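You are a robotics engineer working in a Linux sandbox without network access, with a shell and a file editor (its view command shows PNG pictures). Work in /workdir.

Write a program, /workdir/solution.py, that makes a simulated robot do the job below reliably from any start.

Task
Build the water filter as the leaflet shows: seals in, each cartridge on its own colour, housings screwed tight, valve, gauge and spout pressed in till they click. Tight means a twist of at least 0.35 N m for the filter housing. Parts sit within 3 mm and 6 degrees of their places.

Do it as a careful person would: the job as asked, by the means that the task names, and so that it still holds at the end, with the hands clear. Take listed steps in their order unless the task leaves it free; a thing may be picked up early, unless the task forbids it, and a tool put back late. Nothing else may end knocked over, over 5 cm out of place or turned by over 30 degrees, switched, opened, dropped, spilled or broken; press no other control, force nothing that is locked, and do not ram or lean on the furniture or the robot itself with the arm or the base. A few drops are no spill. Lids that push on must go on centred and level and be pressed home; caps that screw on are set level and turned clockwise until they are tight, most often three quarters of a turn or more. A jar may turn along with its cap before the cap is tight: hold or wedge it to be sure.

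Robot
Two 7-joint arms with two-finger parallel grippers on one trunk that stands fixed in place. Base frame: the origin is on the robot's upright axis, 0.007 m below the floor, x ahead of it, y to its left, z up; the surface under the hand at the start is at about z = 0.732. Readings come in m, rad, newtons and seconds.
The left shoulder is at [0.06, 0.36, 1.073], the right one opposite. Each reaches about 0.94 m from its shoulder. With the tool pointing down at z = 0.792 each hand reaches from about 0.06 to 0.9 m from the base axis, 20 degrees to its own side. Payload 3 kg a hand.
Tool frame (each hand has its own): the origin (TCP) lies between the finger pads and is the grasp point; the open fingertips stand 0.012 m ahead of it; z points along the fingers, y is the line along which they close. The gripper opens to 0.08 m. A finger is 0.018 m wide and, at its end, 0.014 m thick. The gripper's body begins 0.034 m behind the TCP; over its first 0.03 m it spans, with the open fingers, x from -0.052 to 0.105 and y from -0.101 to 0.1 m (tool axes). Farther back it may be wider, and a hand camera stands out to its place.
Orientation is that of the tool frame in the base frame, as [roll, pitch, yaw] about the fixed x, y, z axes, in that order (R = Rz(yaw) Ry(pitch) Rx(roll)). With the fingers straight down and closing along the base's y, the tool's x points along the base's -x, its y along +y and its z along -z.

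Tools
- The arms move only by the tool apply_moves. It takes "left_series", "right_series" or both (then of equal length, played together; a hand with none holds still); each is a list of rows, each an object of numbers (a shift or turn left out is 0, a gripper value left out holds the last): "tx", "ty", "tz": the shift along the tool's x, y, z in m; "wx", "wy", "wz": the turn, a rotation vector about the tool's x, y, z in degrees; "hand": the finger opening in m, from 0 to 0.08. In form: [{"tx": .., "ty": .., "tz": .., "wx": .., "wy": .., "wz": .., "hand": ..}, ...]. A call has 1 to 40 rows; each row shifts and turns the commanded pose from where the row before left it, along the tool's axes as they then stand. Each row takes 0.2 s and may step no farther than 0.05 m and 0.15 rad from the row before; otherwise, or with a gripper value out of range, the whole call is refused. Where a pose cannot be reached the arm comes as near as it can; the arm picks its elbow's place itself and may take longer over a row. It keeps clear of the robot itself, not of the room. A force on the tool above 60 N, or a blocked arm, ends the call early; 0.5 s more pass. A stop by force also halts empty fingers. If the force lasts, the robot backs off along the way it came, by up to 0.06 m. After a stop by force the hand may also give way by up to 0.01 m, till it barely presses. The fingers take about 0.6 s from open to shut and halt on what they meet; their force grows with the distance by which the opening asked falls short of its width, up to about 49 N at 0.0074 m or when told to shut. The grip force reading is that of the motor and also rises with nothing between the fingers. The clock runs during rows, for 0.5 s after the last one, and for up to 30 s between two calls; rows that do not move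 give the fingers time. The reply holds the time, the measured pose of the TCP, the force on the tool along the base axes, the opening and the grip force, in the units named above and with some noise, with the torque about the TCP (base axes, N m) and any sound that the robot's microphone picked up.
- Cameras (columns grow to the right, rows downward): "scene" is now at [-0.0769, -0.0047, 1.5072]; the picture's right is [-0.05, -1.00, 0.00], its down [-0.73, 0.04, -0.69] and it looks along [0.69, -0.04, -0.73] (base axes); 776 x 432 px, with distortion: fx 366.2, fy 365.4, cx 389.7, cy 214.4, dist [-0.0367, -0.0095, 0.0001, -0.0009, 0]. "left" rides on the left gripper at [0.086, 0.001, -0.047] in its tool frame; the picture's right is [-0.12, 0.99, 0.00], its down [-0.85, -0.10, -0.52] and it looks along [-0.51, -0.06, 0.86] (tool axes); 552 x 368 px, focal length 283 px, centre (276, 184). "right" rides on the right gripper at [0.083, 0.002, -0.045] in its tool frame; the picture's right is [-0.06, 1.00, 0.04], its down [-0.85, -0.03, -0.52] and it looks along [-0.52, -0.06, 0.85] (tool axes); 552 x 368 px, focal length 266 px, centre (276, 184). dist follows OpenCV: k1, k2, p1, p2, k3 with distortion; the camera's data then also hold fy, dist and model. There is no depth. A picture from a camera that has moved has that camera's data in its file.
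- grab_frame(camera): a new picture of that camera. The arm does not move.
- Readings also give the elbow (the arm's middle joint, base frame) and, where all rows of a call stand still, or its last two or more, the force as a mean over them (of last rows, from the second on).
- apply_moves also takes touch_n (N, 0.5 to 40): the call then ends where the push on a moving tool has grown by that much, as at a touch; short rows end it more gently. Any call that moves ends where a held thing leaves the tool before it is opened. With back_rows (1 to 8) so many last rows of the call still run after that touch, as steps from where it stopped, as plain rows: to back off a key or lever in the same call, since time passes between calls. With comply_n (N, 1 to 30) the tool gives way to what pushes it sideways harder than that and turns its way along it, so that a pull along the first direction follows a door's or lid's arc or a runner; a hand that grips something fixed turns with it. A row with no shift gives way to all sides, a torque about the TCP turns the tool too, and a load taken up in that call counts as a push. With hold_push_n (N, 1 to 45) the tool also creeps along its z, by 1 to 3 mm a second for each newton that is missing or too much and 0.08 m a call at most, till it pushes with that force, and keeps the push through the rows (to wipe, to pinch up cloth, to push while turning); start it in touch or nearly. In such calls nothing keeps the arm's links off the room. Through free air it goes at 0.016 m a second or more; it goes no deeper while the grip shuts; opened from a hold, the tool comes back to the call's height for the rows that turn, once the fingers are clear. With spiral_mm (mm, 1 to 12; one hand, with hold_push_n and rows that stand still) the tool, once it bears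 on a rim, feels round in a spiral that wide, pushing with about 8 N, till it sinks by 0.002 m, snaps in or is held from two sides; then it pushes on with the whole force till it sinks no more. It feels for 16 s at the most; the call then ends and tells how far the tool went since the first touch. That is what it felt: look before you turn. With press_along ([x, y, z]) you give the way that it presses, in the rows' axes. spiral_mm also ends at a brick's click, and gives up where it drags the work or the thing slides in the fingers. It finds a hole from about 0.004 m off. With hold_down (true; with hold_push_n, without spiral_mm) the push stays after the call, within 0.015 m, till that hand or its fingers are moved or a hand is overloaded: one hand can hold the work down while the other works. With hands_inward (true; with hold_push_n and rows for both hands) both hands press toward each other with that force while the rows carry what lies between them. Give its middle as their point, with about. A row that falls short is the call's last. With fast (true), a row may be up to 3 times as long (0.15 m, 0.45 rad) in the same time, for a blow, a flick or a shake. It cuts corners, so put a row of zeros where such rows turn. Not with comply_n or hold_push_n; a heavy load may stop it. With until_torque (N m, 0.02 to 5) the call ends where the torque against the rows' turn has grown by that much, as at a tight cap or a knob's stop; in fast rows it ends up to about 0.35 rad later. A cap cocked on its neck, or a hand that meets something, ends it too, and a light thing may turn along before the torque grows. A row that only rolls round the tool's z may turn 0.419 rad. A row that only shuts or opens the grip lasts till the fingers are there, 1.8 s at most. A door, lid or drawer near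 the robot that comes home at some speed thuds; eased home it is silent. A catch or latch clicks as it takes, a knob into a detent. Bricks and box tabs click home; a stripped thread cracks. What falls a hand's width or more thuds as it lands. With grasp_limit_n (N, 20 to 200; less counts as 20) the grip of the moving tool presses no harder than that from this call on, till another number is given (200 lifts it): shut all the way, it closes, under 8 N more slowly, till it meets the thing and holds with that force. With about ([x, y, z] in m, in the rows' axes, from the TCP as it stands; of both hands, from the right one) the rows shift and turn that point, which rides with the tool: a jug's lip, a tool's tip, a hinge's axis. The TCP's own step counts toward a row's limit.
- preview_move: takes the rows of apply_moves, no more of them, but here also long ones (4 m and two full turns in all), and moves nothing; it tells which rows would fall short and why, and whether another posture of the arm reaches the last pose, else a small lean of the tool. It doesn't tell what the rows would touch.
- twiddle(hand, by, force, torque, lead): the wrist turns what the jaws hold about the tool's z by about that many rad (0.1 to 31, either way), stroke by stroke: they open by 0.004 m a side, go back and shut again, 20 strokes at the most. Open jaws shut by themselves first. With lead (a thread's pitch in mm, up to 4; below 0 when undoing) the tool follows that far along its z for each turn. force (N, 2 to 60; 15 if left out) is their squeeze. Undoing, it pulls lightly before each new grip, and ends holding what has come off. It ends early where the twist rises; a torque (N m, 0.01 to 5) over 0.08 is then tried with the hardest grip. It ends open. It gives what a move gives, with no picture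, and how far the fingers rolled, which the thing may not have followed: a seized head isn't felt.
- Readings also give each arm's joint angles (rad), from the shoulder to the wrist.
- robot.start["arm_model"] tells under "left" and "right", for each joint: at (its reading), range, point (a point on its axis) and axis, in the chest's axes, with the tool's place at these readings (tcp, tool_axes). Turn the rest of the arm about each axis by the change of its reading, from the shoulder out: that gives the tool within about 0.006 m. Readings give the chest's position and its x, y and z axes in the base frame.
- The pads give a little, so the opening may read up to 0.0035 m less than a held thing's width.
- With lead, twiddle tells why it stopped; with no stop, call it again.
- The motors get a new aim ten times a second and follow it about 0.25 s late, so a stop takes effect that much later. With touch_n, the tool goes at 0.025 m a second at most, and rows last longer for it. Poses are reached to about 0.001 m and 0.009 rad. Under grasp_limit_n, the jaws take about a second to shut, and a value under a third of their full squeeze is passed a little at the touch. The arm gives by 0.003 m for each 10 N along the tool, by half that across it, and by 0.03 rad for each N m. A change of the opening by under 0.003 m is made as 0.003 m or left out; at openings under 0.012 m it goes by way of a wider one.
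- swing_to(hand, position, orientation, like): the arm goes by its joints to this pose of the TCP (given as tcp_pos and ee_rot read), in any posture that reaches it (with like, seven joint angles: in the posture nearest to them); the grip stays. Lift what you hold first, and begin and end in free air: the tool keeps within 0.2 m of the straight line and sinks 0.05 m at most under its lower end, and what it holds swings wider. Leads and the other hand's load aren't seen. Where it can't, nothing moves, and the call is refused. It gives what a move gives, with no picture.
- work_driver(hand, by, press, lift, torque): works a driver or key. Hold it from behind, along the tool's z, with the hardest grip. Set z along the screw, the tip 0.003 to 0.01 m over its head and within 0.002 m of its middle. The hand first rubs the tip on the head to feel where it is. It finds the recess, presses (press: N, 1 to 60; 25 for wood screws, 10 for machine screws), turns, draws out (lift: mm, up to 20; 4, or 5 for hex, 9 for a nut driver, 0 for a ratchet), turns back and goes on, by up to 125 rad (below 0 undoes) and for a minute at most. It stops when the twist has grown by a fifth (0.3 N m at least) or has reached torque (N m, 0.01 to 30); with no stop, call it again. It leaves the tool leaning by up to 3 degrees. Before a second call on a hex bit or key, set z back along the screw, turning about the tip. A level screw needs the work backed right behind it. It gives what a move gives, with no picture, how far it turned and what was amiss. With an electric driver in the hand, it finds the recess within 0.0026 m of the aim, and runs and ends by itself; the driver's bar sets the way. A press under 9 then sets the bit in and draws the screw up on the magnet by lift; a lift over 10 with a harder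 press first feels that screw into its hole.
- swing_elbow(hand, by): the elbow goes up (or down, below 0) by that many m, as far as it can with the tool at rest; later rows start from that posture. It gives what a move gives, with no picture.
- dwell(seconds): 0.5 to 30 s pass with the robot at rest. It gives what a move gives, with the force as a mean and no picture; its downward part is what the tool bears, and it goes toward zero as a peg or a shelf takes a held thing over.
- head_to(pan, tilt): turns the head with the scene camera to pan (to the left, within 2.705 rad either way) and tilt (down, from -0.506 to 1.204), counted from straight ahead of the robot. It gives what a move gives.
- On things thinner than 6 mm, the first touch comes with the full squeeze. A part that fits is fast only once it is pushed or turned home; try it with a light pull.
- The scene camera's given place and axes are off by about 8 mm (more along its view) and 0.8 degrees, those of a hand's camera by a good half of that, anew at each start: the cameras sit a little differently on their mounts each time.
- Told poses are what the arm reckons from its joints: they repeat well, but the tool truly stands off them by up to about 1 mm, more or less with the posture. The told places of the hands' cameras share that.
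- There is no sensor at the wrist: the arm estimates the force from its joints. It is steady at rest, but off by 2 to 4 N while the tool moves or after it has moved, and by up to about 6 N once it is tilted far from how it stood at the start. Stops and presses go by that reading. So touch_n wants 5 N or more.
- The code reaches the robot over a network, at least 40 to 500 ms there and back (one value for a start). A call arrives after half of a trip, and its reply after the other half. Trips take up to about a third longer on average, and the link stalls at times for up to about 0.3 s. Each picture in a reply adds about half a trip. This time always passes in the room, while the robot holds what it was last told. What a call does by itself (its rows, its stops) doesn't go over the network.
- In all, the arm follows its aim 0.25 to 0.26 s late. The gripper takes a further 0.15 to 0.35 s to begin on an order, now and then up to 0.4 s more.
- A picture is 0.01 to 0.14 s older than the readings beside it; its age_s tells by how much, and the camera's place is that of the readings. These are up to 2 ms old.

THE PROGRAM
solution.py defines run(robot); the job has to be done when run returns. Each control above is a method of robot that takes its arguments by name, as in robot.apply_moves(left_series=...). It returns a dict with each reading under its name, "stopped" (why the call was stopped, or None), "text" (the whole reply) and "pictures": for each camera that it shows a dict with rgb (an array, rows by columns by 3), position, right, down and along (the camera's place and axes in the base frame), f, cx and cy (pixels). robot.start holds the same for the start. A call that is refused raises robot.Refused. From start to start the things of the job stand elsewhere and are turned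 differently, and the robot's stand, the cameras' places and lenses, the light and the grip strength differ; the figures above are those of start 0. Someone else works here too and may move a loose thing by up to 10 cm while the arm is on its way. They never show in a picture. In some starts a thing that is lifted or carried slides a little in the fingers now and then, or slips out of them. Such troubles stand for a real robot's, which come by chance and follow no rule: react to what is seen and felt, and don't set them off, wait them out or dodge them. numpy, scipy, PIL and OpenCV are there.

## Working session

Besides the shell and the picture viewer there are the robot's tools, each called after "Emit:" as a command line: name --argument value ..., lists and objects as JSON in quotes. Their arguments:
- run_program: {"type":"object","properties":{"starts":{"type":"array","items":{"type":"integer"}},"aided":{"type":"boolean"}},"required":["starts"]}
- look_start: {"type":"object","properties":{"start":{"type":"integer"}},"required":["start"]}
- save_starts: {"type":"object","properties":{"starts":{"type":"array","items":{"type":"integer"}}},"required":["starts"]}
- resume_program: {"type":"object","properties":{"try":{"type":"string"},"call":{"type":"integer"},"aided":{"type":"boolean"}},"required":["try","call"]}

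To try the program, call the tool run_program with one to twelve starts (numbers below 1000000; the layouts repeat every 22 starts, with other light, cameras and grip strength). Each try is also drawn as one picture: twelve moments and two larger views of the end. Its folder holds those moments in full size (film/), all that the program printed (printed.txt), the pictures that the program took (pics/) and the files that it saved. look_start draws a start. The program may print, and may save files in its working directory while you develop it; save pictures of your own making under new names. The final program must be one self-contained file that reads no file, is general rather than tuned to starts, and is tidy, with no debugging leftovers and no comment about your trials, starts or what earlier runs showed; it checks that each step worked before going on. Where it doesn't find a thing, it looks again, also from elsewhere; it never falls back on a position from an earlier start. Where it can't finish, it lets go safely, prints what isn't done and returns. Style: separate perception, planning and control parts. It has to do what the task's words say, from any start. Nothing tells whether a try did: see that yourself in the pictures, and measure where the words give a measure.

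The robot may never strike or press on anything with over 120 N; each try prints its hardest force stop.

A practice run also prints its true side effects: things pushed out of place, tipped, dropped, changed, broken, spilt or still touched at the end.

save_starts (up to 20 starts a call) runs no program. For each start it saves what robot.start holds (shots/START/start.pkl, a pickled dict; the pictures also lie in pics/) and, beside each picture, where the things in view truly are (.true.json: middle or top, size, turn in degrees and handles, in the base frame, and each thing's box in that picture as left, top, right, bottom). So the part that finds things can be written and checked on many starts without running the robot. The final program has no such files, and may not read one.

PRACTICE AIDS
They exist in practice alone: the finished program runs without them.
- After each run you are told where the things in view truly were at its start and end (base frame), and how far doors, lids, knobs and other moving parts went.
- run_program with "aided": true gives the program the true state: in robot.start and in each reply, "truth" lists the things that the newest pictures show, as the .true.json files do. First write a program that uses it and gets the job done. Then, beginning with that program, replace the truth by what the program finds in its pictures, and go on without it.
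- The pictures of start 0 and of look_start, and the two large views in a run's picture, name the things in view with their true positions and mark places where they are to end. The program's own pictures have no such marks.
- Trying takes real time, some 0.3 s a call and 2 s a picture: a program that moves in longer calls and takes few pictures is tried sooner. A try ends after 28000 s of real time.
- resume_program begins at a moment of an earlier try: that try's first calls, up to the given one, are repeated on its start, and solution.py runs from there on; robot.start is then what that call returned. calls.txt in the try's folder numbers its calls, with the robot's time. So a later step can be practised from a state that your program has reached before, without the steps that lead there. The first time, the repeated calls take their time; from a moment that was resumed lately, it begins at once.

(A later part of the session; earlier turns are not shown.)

```bash
cd /workdir && wc -l src/*.py && cat src/v_skills.py
```

```text
   323 src/a_geom.py
   127 src/b_models.py
   258 src/c_things.py
    73 src/f_world.py
   351 src/g_views.py
   221 src/h_search.py
   227 src/m_planning.py
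   180 src/n_moves.py
   154 src/t_rig.py
   303 src/u_scout.py
   348 src/v_skills.py
  2565 total


PRESS_GRASP = replace(FINGERTIPS, frame=raised(FINGERTIPS.frame, 4 * MM))
CAP_GRASPS = [grasp for grasp in HOUSING.grasps if grasp.tilt < DEG]
STROKE, FREE_TURN = 4.3, 11.0
SNUG, TIGHT = 0.45, 0.7
HANDLE = next(seat for seat in SEATS if seat.kind is HOUSING)
TRIALS = 5


class Handler:
    """Takes, moves and leaves things."""

    def __init__(self, robot):
        self.rig, self.world = Rig(robot), World(NOMINAL_TABLE)
        self.planner = Planner(self.world, self.rig.limbs)
        self.tactician, self.mover = Tactician(self.planner), Mover(self.rig, self.planner)
        self.scout = Scout(self.rig, self.tactician, self.mover)

    def come_to(self, thing, hold, opening):
        """Brings the open hand before a thing and looks at it; gives the hold's poses for where it truly is."""
        self.rig.grip(hold.hand, opening)
        self.mover.go(hold.hand, hold.joints[0], hold.tools[0], hold.joints)
        expected = thing.pose
        self.scout.refresh(thing, [self.scout.view(hold.hand)])
        return thing.pose @ inverse(expected) @ hold.tools

    def close_on(self, thing, hold, tool):
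        rig, hand = self.rig, hold.hand
        rig.limbs[hand].grasp = hold.grasp
        if rig.line(hand, backed(tool, 0.04), tool, touch_n=FEEL):
            rig.feel(hand, tool)
        if gap(rig.limbs[hand].tool, tool)[0] > 4 * MM:
            raise Failure(f"the fingers met something on their way to the {thing.kind.name}")
        if not -4 * MM < rig.grip(hand, 0) - hold.grasp.width < 3 * MM:
            raise Failure(f"the {thing.kind.name} is not properly between the fingers")

    def let_go(self, hand):
        limb = self.rig.limbs[hand]
        opening = max(limb.grasp.release, limb.opening + 6 * MM)
        limb.load = limb.grasp = None
        if limb.opening > EMPTY:
            self.rig.grip(hand, opening)
        self.rig.line(hand, backed(limb.tool, APPROACH))

    def take(self, thing, hold):
        tools = self.come_to(thing, hold, hold.grasp.opening)
        self.close_on(thing, hold, raised(tools[1], -hold.grasp.sink))
        self.rig.limbs[hold.hand].load = thing
        if self.rig.line(hold.hand, tools[2], step=0.015):
            raise Failure(f"the {thing.kind.name} did not come along")

    def set_down(self, hold):
        self.mover.go(hold.hand, hold.joints[2], hold.tools[2], hold.joints)
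        self.rig.feel(hold.hand, raised(hold.tools[1], 8 * MM), BUMP)
        self.rig.feel(hold.hand, raised(hold.tools[1], -1 * MM), step=2 * MM)
        self.let_go(hold.hand)

    def free_hands(self):
        """Lets go of what is gripped where it stands, and sets down what is carried."""
        for hand, limb in self.rig.limbs.items():
            if limb.load:
                height = limb.load.kind.lowest(limb.load.pose) - self.world.table
                self.rig.line(hand, raised(limb.tool, np.clip(0.15 - height, 0, 0.11)), step=0.02)
                hold = self.tactician.detour(limb.load, [limb.grasp], only(hand), 0.0)
                if hold:
                    self.set_down(hold)
                else:
                    self.rig.feel(hand, raised(limb.tool, -height - 0.11))
            if limb.grasp:
                self.let_go(hand)

    def draw_base(self, handle, wrists, easy, most):
        """Draws the base nearer if the work on it lies too far out; tells whether it did."""
        hold = self.tactician.drag(handle, wrists, easy, most)
        if hold:
            base, limb = self.world.base, self.rig.limbs[hold.hand]
            tools = self.come_to(base, hold, hold.grasp.release)
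            self.close_on(handle, hold, tools[1])
            start = limb.tool
            self.rig.line(hold.hand, *raised(tools[1:-1], 4 * MM), tools[-2], step=8 * MM)
            end = limb.tool @ inverse(start) @ base.pose
            base.pose = flat_pose(*place(end)[:2], self.world.table, bearing(end[:3, 0]))
            self.world.follow_base()
            self.let_go(hold.hand)
            self.scout.refresh(base, self.scout.circle_base())
        return bool(hold)


class Builder(Handler):
    """Puts the filter together."""

    def __init__(self, robot):
        super().__init__(robot)
        self.parts, self.done, self.screwed, self.clicked = {}, [], set(), set()
        self.latest, self.loosened = None, False

    def choose(self, seat, reluctance):
        """A loose part for a seat, the hold to take it in, and the hold to set it down in if it has to be taken anew."""
        loose = self.world.loose(seat.kind)
        if seat.kind is HOUSING:
            loose.sort(key=lambda thing: -self.tactician.taking(thing).costs.min())
        for thing in loose:
            self.latest = thing
            if seat.kind in FITTINGS and not self.scout.relocate(thing):
                raise Failure(f"the {seat.name} is not where it was")
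            hold, detour = self.tactician.pick(thing, seat, reluctance)
            if hold:
                return thing, hold, detour
        raise Failure(f"no {seat.kind.name} can be {'taken' if loose else 'seen'}")

    def fetch(self, seat):
        """Gets a part into a hand that can set it into the seat, and gives that hand."""
        for detours in range(4):
            thing, hold, detour = self.choose(seat, DETOUR * detours)
            self.take(thing, hold)
            if not detour:
                return hold.hand
            self.set_down(detour)
        raise Failure(f"the {seat.kind.name} cannot be got into a useful hold")

    def bring_over(self, hand, seat):
        """Carries a part over its seat; gives its turn about the seat's axis, and whether the other hand watches."""
        limb = self.rig.limbs[hand]
        for _ in range(3):
            hold = self.tactician.seating(limb.load, seat, [limb.grasp]).best(only(hand))
            if not hold:
                break
            spin = inverse(seat.frame(self.world.base, seat.loose)) @ hold.frame
            self.mover.go(hand, hold.joints[2], hold.tools[2], hold.joints)
            watched = self.scout.watch(hold, seat)
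            self.scout.measure_load(hand, watched)
            shift, turn = gap(hold.grasp.frame, limb.grasp.frame)
            if shift < 5 * MM and turn < 8 * DEG:
                return spin, watched
        raise Failure(f"the {seat.kind.name} has slid too far in the fingers")

    def line_up(self, hand, seat, spin, watched):
        """Brings a part's foot straight over the mouth of its seat."""
        limb, base = self.rig.limbs[hand], self.world.base
        for _ in range(4):
            heights = (max(self.height(limb.load), seat.mouth + 5 * MM), seat.mouth + 5 * MM)
            aims = [self.rig.aim_for(hand, seat.frame(base, height) @ spin @ limb.grasp.frame) for height in heights]
            if self.rig.line(hand, *aims, touch_n=BUMP) and self.rig.feel(hand, aims[1], BUMP):
                raise Failure(f"the {seat.kind.name} met something on its way down")
            self.scout.measure_load(hand, watched)
            miss = inverse(seat.frame(base, heights[1]) @ spin) @ limb.load.pose
            if norm(miss[:2, 3]) < 1 * MM and angle_between(miss[:3, 2], EZ) < 2 * DEG:
                break

    def height(self, part):
        return part.pose[2, 3] - self.world.base.pose[2, 3]

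    def finger_room(self, hand):
        """How far a hand may sink before its fingers come close to the collars."""
        limb = self.rig.limbs[hand]
        balls = carried(limb.tool, finger_balls(limb.opening))
        return (balls[:, 2] - balls[:, 3]).min() - self.world.table - COLLAR_TOP - 2 * MM

    def set_in(self, hand, seat):
        """Sets the part that a hand holds loosely into its seat."""
        rig, part = self.rig, self.rig.limbs[hand].load
        spin, watched = self.bring_over(hand, seat)
        depth = seat.loose + (3 * MM if seat.kind in FITTINGS else -2 * MM)
        enough = seat.mouth + 4 * MM if seat.kind is SEAL else (seat.mouth + seat.loose) / 2
        for _ in range(3):
            self.line_up(hand, seat, spin, watched)
            above = rig.aims[hand]
            rig.feel(hand, raised(above, max(depth - self.height(part), -self.finger_room(hand))), step=1.5 * MM)
            if self.height(part) > enough and seat.kind is not SEAL:
                rig.feel_for_hole(hand, 3 * MM)
            if self.height(part) < enough:
                self.parts[seat] = part
                rig.limbs[hand].load = None
                self.world.mount(part)
                return self.let_go(hand)
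            rig.line(hand, above)
            self.scout.measure_load(hand, watched)
        raise Failure(f"the {seat.name} does not go in")

    def put_home(self, part, seat, height):
        part.pose = seat.frame(self.world.base, height) @ turned(EZ, -self.twist(part))
        self.world.mount(part)

    def twist(self, part):
        """The turn that would bring a part in line with the base."""
        return angle_about(EZ, part.pose[:3, 0], self.world.base.pose[:3, 0])

    def check_seated(self, part, seat):
        self.put_home(part, seat, seat.home)
        self.scout.inspect(part, seat)
        if self.height(part) - seat.home > 3.5 * MM:
            raise Failure(f"the {seat.name} sits too high")
        self.put_home(part, seat, seat.home)

    def centre_seal(self, hand, above):
        """Closes the fingers to a seal's width just over its collar, which pushes it off the rim."""
        self.rig.line(hand, above)
        self.rig.grip(hand, 76 * MM)
        self.rig.line(hand, raised(above, -1 * MM - self.finger_room(hand)), step=3 * MM)
        self.rig.grip(hand, 58 * MM)
        self.rig.grip(hand, 64 * MM)
        self.rig.line(hand, above)
        self.rig.grip(hand, PRESS_GRASP.opening)

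    def press_seal(self, seal, seat):
        """Pushes a seal down with both fingertips, crosswise by turns, till they have met the floor twice running."""
        top, floored = seat.mouth + 3 * MM, 0
        self.put_home(seal, seat, top)
        hold, _ = self.tactician.stroke(seal, np.pi / 2, [PRESS_GRASP])
        tools = self.come_to(self.world.base, hold, PRESS_GRASP.opening)[1:-1]
        limb = self.rig.limbs[hold.hand]
        for way, force in zip([tools[:1]] + [tools, tools[::-1]] * 3, (25, 25, 32, 40, 40, 40, 40)):
            self.rig.line(hold.hand, *way)
            bottom = raised(way[-1], seat.home - top)
            self.rig.press(hold.hand, bottom, force)
            short = limb.tool[2, 3] - bottom[2, 3]
            floored = floored + 1 if short < 2 * MM else 0
            if floored == 2:
                break
            if short > 8 * MM:
                self.centre_seal(hold.hand, way[-1])
        self.rig.line(hold.hand, way[-1], backed(way[-1], APPROACH))
        if floored < 2:
            raise Failure("the seal does not go down")

    def tighten(self, hand, seat, room):
        """Turns a gripped housing on slowly, bearing down on it so that the base stays put.

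        It is tight once the twist has stopped it twice running, or once the base turns along even so.
        Tells whether that came about within the room that the wrist has.
        """
        snug = False
        while room > 0.1:
            self.rig.bear_down(hand, 18)
            angle, step, torque = (0.2, 0.025, TIGHT) if snug else (0.6, 0.05, SNUG)
            rolled, stopped = self.rig.roll(hand, min(room, angle), step, until_torque=torque)
            if self.scout.base_turn(hand, seat, rolled) > 4 * DEG or stopped and snug:
                return True
            room, snug = room - max(rolled, step), stopped
        return False

    def screw(self, housing, seat):
        """Turns a housing down its thread, stroke by stroke, till it is tight."""
        rig = self.rig
        self.put_home(housing, seat, np.clip(self.height(housing), seat.home, seat.loose))
        hold, stroke = self.tactician.stroke(housing, -STROKE, CAP_GRASPS)
        hand, stroke = hold.hand, -stroke
        start = self.come_to(self.world.base, hold, hold.grasp.release)[1]
        self.close_on(housing, hold, start)
        free = FREE_TURN * (seat not in self.screwed)
        self.screwed.add(seat)
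        for _ in range(int(2 * FREE_TURN / stroke) + 2):
            if free > 0.1:
                rig.bear_down(hand, 6)
                rolled, stopped = rig.roll(hand, free / np.ceil(free / stroke), until_torque=TIGHT)
                free = 0.0 if stopped else free - rolled
            elif self.tighten(hand, seat, stroke):
                return self.let_go(hand)
            rig.grip(hand, hold.grasp.release)
            level = max(rig.limbs[hand].tool[2, 3], (seat.frame(self.world.base, seat.home) @ hold.grasp.frame)[2, 3])
            rolled = (angle_about(-EZ, start[:3, 0], rig.aims[hand][:3, 0]) + 1) % (2 * np.pi) - 1
            rig.line(hand, raised(start, level - start[2, 3]) @ turned(EZ, rolled))
            rig.roll(hand, -rolled)
            rig.grip(hand, 0)
        raise Failure("the housing does not come tight")

    def press_fitting(self, part, seat):
        """Turns a fitting in its port, stroke by stroke, till it faces as in the leaflet, and presses it home."""
        for _ in range(12):
            self.scout.inspect(part, seat)
            self.put_home(part, seat, seat.loose)
            twist = self.twist(part)
            hold, angle = self.tactician.stroke(part, twist, part.kind.grasps)
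            tools = self.come_to(self.world.base, hold, hold.grasp.release)
            self.close_on(part, hold, tools[1])
            self.rig.line(hold.hand, *tools[2:-1])
            part.pose = part.pose @ turned(EZ, angle)
            self.world.mount(part)
            if abs(twist) < 8 * DEG and angle == twist:
                if not self.rig.press_till_click(hold.hand):
                    raise Failure(f"the {seat.name} did not click")
                self.clicked.add(seat)
                return self.let_go(hold.hand)
            self.let_go(hold.hand)
        raise Failure(f"the {seat.name} cannot be turned the right way")

    def make_reachable(self, seat):
        """Draws the base nearer where the work lies too far out: by a collar at first, later by the middle housing."""
        if seat is SEATS[0]:
            self.draw_base(self.world.base, SOCKET_WRISTS, 0.77, 0.795)
        elif seat.kind is VALVE:
            self.loosened |= self.draw_base(self.parts[HANDLE], PORT_WRISTS, 0.73, 0.78)
            if self.loosened:
                self.screw(self.parts[HANDLE], HANDLE)
                self.loosened = False

    def fill(self, seat):
        if seat not in self.parts:
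            self.make_reachable(seat)
            self.set_in(self.fetch(seat), seat)
        part = self.parts[seat]
        if seat.kind is SEAL:
            self.press_seal(part, seat)
        elif seat.kind is HOUSING:
            self.screw(part, seat)
        elif seat.kind in FITTINGS and seat not in self.clicked:
            self.press_fitting(part, seat)
        self.check_seated(part, seat)

    def recover(self, seat):
        self.free_hands()
        self.world.mounted.pop(self.parts.pop(seat, None), None)
        part = self.scout.review((self.latest or self.world.base).middle, seat)
        if part:
            self.parts[seat] = part

    def attempt(self, seat):
        for trial in range(TRIALS):
            try:
                if trial:
                    self.recover(seat)
                return self.fill(seat)
            except Failure as failure:
                print(f"{seat.name}: {failure}")
        raise Failure(f"the {seat.name} could not be fitted")

    def build(self):
        self.scout.take_stock()
        for seat in SEATS:
            self.attempt(seat)
            self.done.append(seat)

    def withdraw(self):
        self.free_hands()
        for hand in HANDS * 2:
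            self.mover.park(hand)


def run(robot):
    builder = Builder(robot)
    for step in (builder.build, builder.withdraw):
        try:
            step()
        except Failure as failure:
            print(f"Stopped: {failure}.")
    undone = [seat.name for seat in SEATS if seat not in builder.done]
    print(f"Not done: {', '.join(undone)}." if undone else "The water filter is built.")
```

```bash
cd /workdir && cat src/u_scout.py
```

```text
class Mover:
    """Takes the arms through free space."""

    def __init__(self, rig, planner):
        self.rig, self.planner = rig, planner

    def follow(self, hand, joints, tool=None):
        route = self.planner.route(hand, joints)
        for index, posture in enumerate(route or (), 1):
            self.rig.swing(hand, posture, tool if index == len(route) else None)
        return route is not None

    def park(self, hand):
        limb, rest = self.rig.limbs[hand], self.planner.rest_posture(hand)
        return limb.arm.travel(limb.joints, rest) < 0.05 or self.follow(hand, rest)

    def go(self, hand, joints, tool, then=()):
        """Goes to a posture. The other arm makes way, also for the postures that come then."""
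        limbs = self.rig.limbs
        crowded = ball_gap(limbs[hand].balls(np.vstack([joints, *then])), limbs[other(hand)].balls()).min() < 0.012
        if crowded or not self.follow(hand, joints, tool):
            if not (self.park(other(hand)) and self.follow(hand, joints, tool)):
                raise Failure(f"the {hand} arm finds no way")


NOMINAL_TABLE = 0.73
WHOLE_TABLE, WORK_AREA = ((0.22, -0.95), (1.2, 0.95)), ((0.25, -0.72), (1.05, 0.65))
STOCK = {BLOCK: 1, SEAL: 3, REST: 1, HOUSING: 3, **dict.fromkeys(CARTRIDGES.values(), 1), VALVE: 1, GAUGE: 1, SPOUT: 1}
SLIDES = np.array([np.eye(4), *pose(9 * MM * np.array([EX, -EX, EZ, -EZ, 2 * EZ])), *turned(EY, np.array(both_ways(12, 24)) * DEG)])


def in_hand(limb):
    return Unknown(limb.load, (5, 1, 5), (3, 8, 3), limb.tool)


class Scout:
    """Takes pictures with the hands' cameras and keeps the world in step with them."""

    def __init__(self, rig, tactician, mover):
        self.rig, self.tactician, self.mover = rig, tactician, mover
        self.planner, self.world = tactician.planner, tactician.world
        self.cameras = {hand: Camera(inverse(limb.tool) @ camera_pose(rig.robot.start["pictures"][hand]))
                        for hand, limb in rig.limbs.items()}

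    def view(self, hand):
        limb, camera, picture = self.rig.limbs[hand], self.cameras[hand], self.rig.picture(hand)
        limb.put(camera_pose(picture) @ inverse(camera.mount))
        bare = replace(self.rig.limbs[other(hand)], load=None)
        return View(picture, camera, np.vstack([carried(limb.tool, finger_balls(limb.opening)), bare.balls()]))

    def post(self, hand, points, **wishes):
        """Brings a hand's camera to where it sees the points; tells whether that could be done."""
        stop = self.planner.viewpoint(hand, points, self.cameras[hand].mount, **wishes)
        return stop is not None and self.mover.follow(hand, stop.joints[0], stop.tools[0])

    def eye(self, hand):
        return self.rig.limbs[hand].tool @ self.cameras[hand].mount

    def survey(self, scatter=0.0):
        """Views from above that cover the table."""
        views = []
        for hand, side in zip(HANDS, (1, -1)):
            self.mover.park(other(hand))
            for x, y in ((0.55, 0.62), (0.45, 0.36), (0.8, 0.36), (0.8, 0.1), (0.45, 0.1)):
                point = (x, side * y - 0.04, self.world.table) + scatter * heading(self.planner.random.uniform(-np.pi, np.pi))
                if self.post(hand, [point], distance=0.43, elevation=85 * DEG):
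                    views.append(self.view(hand))
        return views

    def circle(self, hand, points, distance, elevations):
        """Views of some points from several sides, with the camera turned several ways."""
        views, sides, rights = [], [], []
        self.mover.park(other(hand))
        for elevation in elevations:
            if self.post(hand, points, distance=distance, elevation=elevation * DEG, unlike=sides, unrolled=rights):
                views.append(self.view(hand))
                sides.append(place(self.eye(hand)) - np.mean(points, axis=0))
                rights.append(self.eye(hand)[:3, 0])
        return views

    def circle_base(self):
        points = apply(self.world.base.pose, list(SOCKETS.values())) + COLLAR_TOP * EZ
        return [view for hand in HANDS[::-1] for view in self.circle(hand, points, 0.23, (35, 45, 75))]

    def circle_spot(self, spot, distance):
        hand = min(HANDS, key=lambda hand: norm(self.rig.limbs[hand].arm.shoulder - spot))
        return self.circle(hand, [np.minimum(spot, (9, 9, self.world.table + 0.07))], distance, (85, 55, 55))

    def calibrate(self, views, height, *reaches):
        """Finds how the cameras truly sit on the hands, by the base, whose height is in doubt by so much."""
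        base, told = self.world.base, [Unknown(camera, 4, 0.4) for camera in self.cameras.values()]
        for reach in reaches:
            fit([on_table(base, 15, 8, height, base.kind.wobble), *told], views, self.world.things, reach * MM)
        level, base.pose = base.pose[2, 3], raised(base.pose, self.world.table - base.pose[2, 3])
        self.world.set_table(level)
        return [View(view.picture, view.camera, view.balls) for view in views]

    def find_base(self, views):
        """Finds the base, and with it the table's height and how the cameras sit; tells whether it was found."""
        world, results = self.world, []
        world.things, level = [], world.table
        for _, base in Search(views, world, *WORK_AREA).candidates(BASE, [0])[:4]:
            world.things, world.table = [base], level
            for camera in self.cameras.values():
                camera.pose = np.eye(4)
            fit([on_table(base, 30, height=12)], views, [], 25 * MM)
            self.calibrate(views, 12, 15, 5)
            results.append((credit(base, views, []), base, [camera.pose for camera in self.cameras.values()]))
        trust, base, poses = max(results, key=score_of, default=(0, None, None))
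        if trust > DOUBTFUL:
            world.things, world.table = [base], base.pose[2, 3]
            for camera, frame in zip(self.cameras.values(), poses):
                camera.pose = frame
        return trust > DOUBTFUL

    def feel_table(self):
        """Finds the table's exact height by a light touch with the fingertips."""
        rig, world, hold = self.rig, self.world, self.tactician.probe()
        if hold:
            rig.grip(hold.hand, hold.grasp.opening)
            self.mover.go(hold.hand, hold.joints[0], hold.tools[0], hold.joints)
            rig.line(hold.hand, raised(hold.tools[1], 12 * MM), touch_n=BUMP)
            if rig.feel(hold.hand, raised(hold.tools[1], -14 * MM), step=1.2 * MM):
                rig.bear_down(hold.hand, 5)
                error = rig.limbs[hold.hand].tool[2, 3] - hold.tools[1][2, 3]
                world.set_table(world.table + error * (abs(error) < 7 * MM))
            rig.line(hold.hand, hold.tools[0])

    def take_stock(self):
        """Finds everything on the table."""
        world, views = self.world, []
        for hand, tool in self.rig.aims.items():
            if tool[2, 3] < world.table + 0.35:
                self.rig.line(hand, raised(tool, world.table + 0.36 - tool[2, 3]))
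        for scatter in (0, 0.08, 0.12):
            world.things, world.table = [Thing(UNSEEN, pose(NOMINAL_TABLE * EZ))], NOMINAL_TABLE
            views += self.survey(scatter)
            for camera in self.cameras.values():
                camera.grey = table_colour([view for view in views if view.camera is camera], world.table)
            if self.find_base(views):
                break
        else:
            raise Failure("the base is not to be seen")
        self.find_missing(self.calibrate(views, 12, 3))
        world.mark_extent()
        views = self.calibrate(self.circle_base() + views, 12, 6, 3)
        self.feel_table()
        views, world.things = self.calibrate(views, 0.01, 3, 2), [world.base]
        self.find_missing(views)
        world.mark_extent()

    def review(self, spot, seat):
        """Finds everything anew, with a closer look at one spot; gives the part that sits in the seat, if one does."""
        world = self.world
        mouth = place(seat.frame(world.base, seat.mouth))
        close = self.circle_spot(mouth, 0.28)
        views = close + (self.circle_spot(spot, 0.33) if norm((spot - mouth)[:2]) > 0.1 else []) + self.survey(scatter=0.05)
        base, world.things = world.base, []
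        self.find_again(base, views, 0.2)
        world.things = [base, *world.mounted]
        world.follow_base()
        self.refresh(base, views)
        self.find_missing(views)
        trust, part = Search(close, world, *WORK_AREA).in_seat(seat)
        complete = len(world.all_of(seat.kind)) == STOCK[seat.kind]
        rival = min(world.loose(seat.kind), key=lambda thing: credit(thing, views, world.things)) if complete else None
        if trust < (credit(rival, views, world.things) if rival else DOUBTFUL):
            return self.track_down(seat.kind, views, spot)
        world.forget(rival)
        world.things.append(part)
        world.mount(part)
        return part

    def track_down(self, kind, views, spot):
        """Makes sure from close by of the loose things of a kind, and looks round a spot and elsewhere for one that is missing."""
        world = self.world
        for thing in world.loose(kind):
            if credit(thing, views, world.things) < CERTAIN:
                self.relocate(thing)
        for point in [(*spot[:2], world.table), *Search(views, world, *WORK_AREA).patches(kind, 3)]:
            if len(world.all_of(kind)) < STOCK[kind]:
                self.relocate(Thing(kind, flat_pose(*point[:2], world.table, 0.0) @ kind.rests[0]))

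    def find_again(self, thing, views, reach):
        """Looks round the place where a thing was and moves it to where it is; tells whether it was found."""
        search, kind = Search(views, self.world, thing.middle - reach, thing.middle + reach), thing.kind
        trust, found = search.best([(1, replace(thing))], tilt=3 * kind.wobble)
        trust, found = max((1.2 * trust, found), search.find(kind), key=score_of)
        if trust < 0.8 * CERTAIN and kind not in (BASE, SPOUT):
            odd_trust, odd = search.tumbled(kind)
            trust, found = max((trust, found), (0.75 * odd_trust, odd), key=score_of)
        there = trust > (DOUBTFUL if kind is SPOUT else 0.75 * LIKELY)
        thing.pose = found.pose if there else thing.pose
        return there

    def relocate(self, thing):
        """Finds a loose part anew from close by, or forgets it; tells whether it was found."""
        views = self.circle_spot(thing.middle, 0.18 + thing.kind.reach)
        self.world.forget(thing)
        there = self.find_again(thing, views, 0.11)
        if there:
            self.world.things.append(thing)
        return there

    def find_missing(self, views):
        world = self.world
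        self.find_leaflets(views, CERTAIN)
        for kind, count in STOCK.items():
            for _ in range(count - len(world.all_of(kind))):
                search = Search(views, world, *WORK_AREA)
                trust, thing = search.find(kind)
                if kind is SPOUT and world.all_of(BLOCK):
                    holes = world.all_of(BLOCK)[0].pose @ turned(EZ, circle(2)) @ SPOUT_IN_BLOCK
                    trust, thing = max((0.8 * trust, thing), search.best([(1, Thing(SPOUT, frame)) for frame in holes], tilt=3), key=score_of)
                if trust > DOUBTFUL:
                    world.things.append(thing)
        self.find_leaflets(views, LIKELY)
        world.clutter = Search(views, world, *WHOLE_TABLE).clutter()

    def find_leaflets(self, views, least):
        """Finds the first leaflet, and the second if it has the least credit."""
        for needed in (LIKELY, least)[len(self.world.all_of(LEAFLET)):]:
            trust, leaflet = Search(views, self.world, *WHOLE_TABLE).find(LEAFLET)
            if trust > needed:
                self.world.things.append(leaflet)

    def refresh(self, thing, views, height=1.0):
        """Brings the pose of a thing that lies on the table or sits on the base up to date."""
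        world = self.world
        if thing in world.mounted:
            self.refresh(world.base, views)
            fit([on_table(thing, 1, 15, height, 2)], views, world.things, 4 * MM)
            world.mount(thing)
        else:
            fit_resting(thing, views, world.things, 8 * MM)
            world.follow_base()
        if credit(thing, views, world.things) < UNLIKELY:
            raise Failure(f"the {thing.kind.name} is not where it was")

    def base_turn(self, hands, seat, most):
        """Finds how far the base has been turned clockwise about a seat, by the given angle at most; zero if it is hidden."""
        world, views, before = self.world, [self.view(hand) for hand in hands], self.world.base.pose

        def try_out(frame):
            world.base.pose = frame
            world.follow_base()
            return credit(world.base, views, world.things), frame

        angles = np.arange(0, max(most, 0) + 2 * DEG, 1.5 * DEG)
        trust, frame = max(map(try_out, before @ pose(seat.spot) @ turned(EZ, -angles) @ pose(-seat.spot)), key=score_of)
        try_out(frame if trust > 0.7 * DOUBTFUL else before)
        if trust > 0.7 * DOUBTFUL:
            self.refresh(world.base, views)
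        return angle_about(EZ, world.base.pose[:3, 0], before[:3, 0])

    def watch(self, hold, seat):
        """Brings the free hand's camera to where it sees a part enter its seat; tells whether that could be done."""
        points = place(seat.frame(self.world.base, seat.mouth)) + mm(2, 14)[:, None] * EZ
        own_view = place(hold.tools[1] @ self.cameras[hold.hand].mount) - points[0]
        return self.post(other(hold.hand), points, elevation=28 * DEG, work=hold.joints, unlike=[own_view, hold.tools[1][:3, 0]])

    def measure_load(self, hand, watched):
        """Measures how a hand holds its load, which may have slid, and where the base stands against it."""
        limb, world = self.rig.limbs[hand], self.world
        views = [self.view(camera) for camera in [other(hand)] * watched + [hand]]
        load, found = limb.load, []
        for frame in limb.tool @ SLIDES @ inverse(limb.grasp.frame):
            load.pose = frame
            fit([in_hand(limb)], views, world.things, 5 * MM)
            trust = support(load, views, world.things) * (0.4 + likeness(load, views, world.things))
            found.append((trust * (0.85 if found else 1), load.pose))
        trust, load.pose = max(found, key=score_of)
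        if trust < UNLIKELY:
            raise Failure(f"the {load.kind.name} is not to be seen in the fingers")
        unknowns = [in_hand(limb), on_table(world.base, 5, 3, 1.5, 0.01)]
        if watched:
            views[0].camera = replace(views[0].camera)
            unknowns.append(Unknown(views[0].camera, 0.8, 0.1))
        self.refresh(world.base, views)
        fit(unknowns, views, world.things, 3 * MM)
        load.pose, world.base.pose = raised(np.array([load.pose, world.base.pose]), world.table - world.base.pose[2, 3])
        world.follow_base()
        limb.grasp = replace(limb.grasp, frame=inverse(load.pose) @ limb.tool)
        return views

    def inspect(self, part, seat):
        """Measures from two sides how a part sits in its seat."""
        hand = min(HANDS, key=lambda hand: norm(place(self.rig.limbs[hand].tool) - part.middle))
        views = [self.view(hand)]
        top = apply(part.pose, part.kind.corners.max(0) * EZ)
        if self.post(hand, [top], distance=0.16, elevation=80 * DEG, unlike=[place(self.eye(hand)) - top]):
            views.append(self.view(hand))
        self.refresh(part, views, height=5)
        if not seat.holds(self.world.base, part):
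            raise Failure(f"the {seat.name} stands askew")
        if part.kind is GAUGE:
            turn = dial_turn(part, views)
            if turn is None:
                raise Failure("the gauge's needle is not to be seen")
            part.pose = part.pose @ turned(EZ, turn)
            self.world.mount(part)
```

```bash
cd /workdir && cat src/t_rig.py; cat dev/hooks.py; cat dev/ed.py
```

```text
# ======================================================================================
# Control
# ======================================================================================

ROW_SHIFT, ROW_TURN, ROW_ROLL, CALL_ROWS = 0.045, 0.14, 0.41, 40
GIVE = 0.15 * MM
FEEL, BUMP = 8.0, 12.0
EMPTY = 1.5 * MM


class Refusal(Failure):
    """The robot would not do what it was told."""


def plain(values):
    return [float(value) for value in values]


def row(shift=(0, 0, 0), turn=(0, 0, 0)):
    return dict(zip(("tx", "ty", "tz", "wx", "wy", "wz"), plain([*shift, *np.degrees(turn)])))


def rows_between(start, end, step=ROW_SHIFT):
    distance, angle = gap(start, end)
    poses = blend(start, end, np.linspace(0, 1, int(max(distance / step, angle / ROW_TURN)) + 2))
    return [row(place(move), rotvec(move[:3, :3])) for move in inverse(poses[:-1]) @ poses[1:]]


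class Rig:
    """The robot's controls in terms of poses; keeps the limbs up to date with every reply."""

    def __init__(self, robot):
        self.robot, self.clicks = robot, 0
        self.limbs = {hand: Limb(Arm(robot.start, hand), None, None, 0.0) for hand in HANDS}
        self.note(robot.start)
        self.aims = {hand: limb.tool for hand, limb in self.limbs.items()}

    def note(self, reply):
        self.reply = reply
        self.clicks += any("heard" in line and ("snap" in line or "click" in line) for line in reply["text"].lower().splitlines())
        for hand, limb in self.limbs.items():
            limb.joints, limb.opening = np.array(reply[f"{hand}_joint angles"]), reply[f"{hand}_width"]
            limb.put(pose(reply[f"{hand}_tcp_pos"], Rotation.from_euler("xyz", reply[f"{hand}_ee_rot"]).as_matrix()))

    def force(self, hand):
        return np.array(self.reply[f"{hand}_contact_force"])

    def call(self, name, **arguments):
        try:
            self.note(getattr(self.robot, name)(**arguments))
        except self.robot.Refused as refusal:
            raise Refusal(f"{name} was refused: {refusal}") from None
        for hand, limb in self.limbs.items():
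            if limb.load and (limb.opening < EMPTY or "left the tool" in str(self.reply["stopped"])):
                lost, limb.load, limb.opening, self.aims[hand] = limb.load, None, 0.0, limb.tool
                raise Failure(f"the {lost.kind.name} slipped out of the fingers")
        return self.reply["stopped"]

    def swing(self, hand, joints, tool=None, splits=4):
        """Goes to a posture by the joints, in pieces short enough for the hand and its load to keep to the planned way."""
        limb = self.limbs[hand]
        tool = limb.arm.tool(joints) if tool is None else tool
        way = place(limb.arm.tool(limb.joints + np.linspace(0, 1, 9)[:, None] * (joints - limb.joints)))
        bulge = norm(np.cross(way - way[0], unit(way[-1] - way[0]))).max()
        dip, most = min(way[0, 2], way[-1, 2]) - way[:, 2].min(), 0.95 if limb.load else np.inf
        if bulge < 0.12 and dip < 0.03 and np.abs(joints - limb.joints).max() < most and self.try_swing(hand, joints, tool):
            self.aims[hand] = limb.tool if self.reply["stopped"] else tool
        elif not splits:
            self.line(hand, tool)
        else:
            self.swing(hand, (limb.joints + joints) / 2, None, splits - 1)
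            self.swing(hand, joints, tool, splits - 1)
        if self.reply["stopped"]:
            raise Failure(f"the {hand} arm was stopped on its way: {self.reply['stopped']}")

    def try_swing(self, hand, joints, tool):
        try:
            self.call("swing_to", hand=hand, position=plain(place(tool)), like=plain(joints),
                      orientation=plain(Rotation.from_matrix(tool[:3, :3]).as_euler("xyz")))
        except Refusal:
            return False
        return True

    def play(self, hand, rows, **options):
        """Runs rows and tells why they were stopped, if they were."""
        for start in range(0, len(rows), CALL_ROWS):
            if self.call("apply_moves", **{f"{hand}_series": rows[start:start + CALL_ROWS]}, **options):
                break
        return self.reply["stopped"]

    def line(self, hand, *goals, step=ROW_SHIFT, **options):
        """Moves the tool straight from pose to pose and tells why it was stopped, if it was."""
        rows = [piece for start, end in zip((self.aims[hand], *goals), goals) for piece in rows_between(start, end, step)]
        stopped = self.play(hand, rows, **options)
        self.aims[hand] = self.limbs[hand].tool if stopped else goals[-1]
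        return stopped

    def feel(self, hand, goal, force=FEEL, step=ROW_SHIFT):
        """Moves the tool straight to a pose or till it touches something. A touch counts once it comes twice at one place."""
        for _ in range(5):
            before = self.limbs[hand].tool
            if not self.line(hand, goal, step=step, touch_n=force):
                return False
            if gap(before, self.limbs[hand].tool)[0] < 1.5 * MM:
                break
        return True

    def aim_for(self, hand, goal):
        """The aim that brings the tool to a nearby pose, given the little by which it now misses its aim."""
        return goal @ inverse(self.limbs[hand].tool) @ self.aims[hand]

    def feel_for_hole(self, hand, width):
        limb = self.limbs[hand]
        self.play(hand, [{}] * 3, hold_push_n=8, spiral_mm=width / MM, press_along=plain(-limb.tool[2, :3]))
        self.aims[hand] = limb.tool

    def bear_down(self, hand, force):
        """Presses with a tool that points down and is held where it is."""
        aim = self.aims[hand]
        self.line(hand, raised(aim, self.limbs[hand].tool[2, 3] - aim[2, 3] - 3.3 * GIVE * force))

    def press(self, hand, goal, force):
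        """Pushes a tool that points down towards a pose with about the given force."""
        self.line(hand, raised(goal, -2.3 * GIVE * force), step=2.5 * MM, touch_n=force)

    def press_till_click(self, hand):
        """Presses a gripped part straight down, harder step by step and yielding sideways; tells whether it clicked."""
        limb, start, idle, clicks = self.limbs[hand], self.aims[hand], self.force(hand), self.clicks
        origin, slant = place(limb.tool), -EZ
        for depth in np.arange(4, 40, 2.5) * MM:
            if self.line(hand, shifted(start, depth * slant)) or self.clicks > clicks or norm(self.force(hand)) > 50:
                break
            slant = slant + (GIVE * (self.force(hand) - idle) + origin - place(limb.tool)) * (1, 1, 0) / depth
        self.line(hand, raised(start, limb.tool[2, 3] - origin[2]))
        return self.clicks > clicks

    def roll(self, hand, angle, step=ROW_ROLL, **options):
        """Rolls the tool about its own axis; tells how far it got and why it was stopped, if it was."""
        limb, count = self.limbs[hand], int(abs(angle) / step) + 1
        tool, wrist = limb.tool, limb.joints[6]
        stopped = self.play(hand, [row(turn=angle / count * EZ)] * count, **options)
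        about_right = np.sign(angle) * abs(limb.joints[6] - wrist)
        rolled = about_right + wrap(angle_about(tool[:3, 2], tool[:3, 0], limb.tool[:3, 0]) - about_right)
        self.aims[hand] = limb.tool if stopped else self.aims[hand] @ turned(EZ, angle)
        return rolled, stopped

    def grip(self, hand, opening, **options):
        self.play(hand, [{"hand": float(np.clip(opening, 0, MAX_OPENING))}], **options)
        return self.limbs[hand].opening

    def picture(self, camera):
        return self.robot.grab_frame(camera=camera)["pictures"][camera]
hook(Scout,'refresh',lambda s,b,r,t,views,**k: log('   refresh',t.kind.name,'moved',(t.middle-apply(b,t.kind.middle))*1e3,'%.1fdeg'%(gap(b,t.pose)[1]/DEG),'sup %.2f like %.2f'%(support(t,views,s.world.things),likeness(t,views,s.world.things)),rel(s.world.mounted[t]) if t in s.world.mounted else '',tr(t)),lambda s,t,*a,**k:t.pose)
def _ml(s,b,views,hand,*a,**k):
    l=s.rig.limbs[hand]; w=s.world
    if views: log('   load slid',rel(inverse(l.grasp.frame)@b),'in base',rel(inverse(w.base.pose)@l.load.pose),'sup',np.array([[support(t,[v],w.things) for v in views] for t in (l.load,w.base)]).ravel(),'d',np.array([norm(place(v.pose)-place(l.load.pose)) for v in views]),tr(l.load),'| base',tr(w.base)[8:])
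hook(Scout,'measure_load',_ml,lambda s,hand,*a,**k:s.rig.limbs[hand].grasp.frame)
hook(Scout,'calibrate',lambda s,b,r,*a: log('   cams',[rel(c.pose) for c in s.cameras.values()],'table %.4f'%s.world.table,tr(s.world.base)))
hook(Search,'best',lambda s,b,r,*a,**k: r and r[1] and log('   found',r[1].kind.name,'%.2f'%r[0],r[1].middle*1e3))
hook(Builder,'fill',None,lambda s,seat: log('=====',seat.name))
hook(Tactician,'pick',lambda s,b,r,*a: log('   pick',[h and '%s tilt %.0f w%.0f cost %.1f'%(h.hand,h.grasp.tilt/DEG,h.grasp.width*1e3,h.cost) for h in r]))
hook(Scout,'relocate',lambda s,b,r,t,*a: log('   relocate',t.kind.name,'moved',(t.middle-apply(b,t.kind.middle))*1e3,'%.1fdeg'%(gap(b,t.pose)[1]/DEG),tr(t)),lambda s,t,*a,**k:t.pose)
hook(Tactician,'stroke',lambda s,b,r,t,turn,*a: r and log('   stroke %.2f of %.2f %s tilt %.0f w%.0f cost %.1f'%(r[1],turn,r[0].hand,r[0].grasp.tilt/DEG,r[0].grasp.width*1e3,r[0].cost)))
hook(Search,'in_seat',lambda s,b,r,t: log('   in_seat %.2f'%r[0],rel(inverse(s.world.base.pose)@r[1].pose),tr(r[1])))
def draw(v,things,focus,others,r=200,span=.06):
    sc=float(np.clip(r/(span*v.focal/norm(focus-place(v.pose))),1,8)); c=v.project(focus)[0]; c=np.clip(c,0,[552,368])
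    M=np.array([[sc,0,r-sc*c[0]],[0,sc,r-sc*c[1]]]); im=cv2.warpAffine(np.clip(v.rgb/v.camera.grey*95,0,255).astype(np.uint8)[...,::-1].copy(),M,(2*r,2*r),flags=cv2.INTER_CUBIC)
    for t in things:
        l=outline(t,place(v.pose),span/25,others); l=l[v.shows(l.points)]
        for p in v.project(l.points)[0]@M[:,:2].T+M[:,2]:
            x,y=int(round(p[0])),int(round(p[1]))
            if 0<=x<2*r and 0<=y<2*r: im[y:y+2,x:x+2]=(0,255,0)
    cv2.putText(im,str(REC.n),(4,18),0,.6,(0,255,255),2); return im
SHEET=[]; DRAW=[int(x) for x in os.environ.get('DRAW','').split(',') if x]
def show(views,things,focus,others):
    if REC.n in DRAW:
        SHEET.extend(draw(v,things,focus,others,span=float(os.environ.get('SPAN',.06))) for v in views[:4]); L=SHEET+[SHEET[0]*0]*(-len(SHEET)%4 if len(SHEET)>4 else 0)
        cv2.imwrite('/workdir/dev/a.png',np.vstack([np.hstack(L[i:i+4]) for i in range(0,len(L),4)]))
hook(Scout,'measure_load',lambda s,b,v,hand,*a,**k: v and show(v,[s.rig.limbs[hand].load,s.world.base],place(s.rig.limbs[hand].load.pose),s.world.things))
hook(Scout,'refresh',lambda s,b,r,t,views,**k: (t.kind is not BASE or os.environ.get('BASE')) and show(views,[t,s.world.base],t.middle,s.world.things))
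if hasattr(Scout,'feel_table'): hook(Scout,'feel_table',lambda s,b,r: log('   table %.4f -> %.4f'%(b,s.world.table)),lambda s:s.world.table)
def sub(f,a,b,n=1):
    import glob
    f=glob.glob('/workdir/src/'+f+'_*.py')[0] if len(f)==1 else f
    s=open(f).read(); assert s.count(a)>=1,(f,a); assert n==0 or s.count(a)==n,(f,a,s.count(a)); open(f,'w').write(s.replace(a,b))
def cut(f,a,b,new):
    """replaces from the start of a up to the start of b"""
    import glob
    f=glob.glob('/workdir/src/'+f+'_*.py')[0] if len(f)==1 else f
    s=open(f).read(); assert s.count(a)==1,(f,a,s.count(a)); i=s.index(a); j=s.index(b,i+1) if b else len(s); open(f,'w').write(s[:i]+new+s[j:])
```

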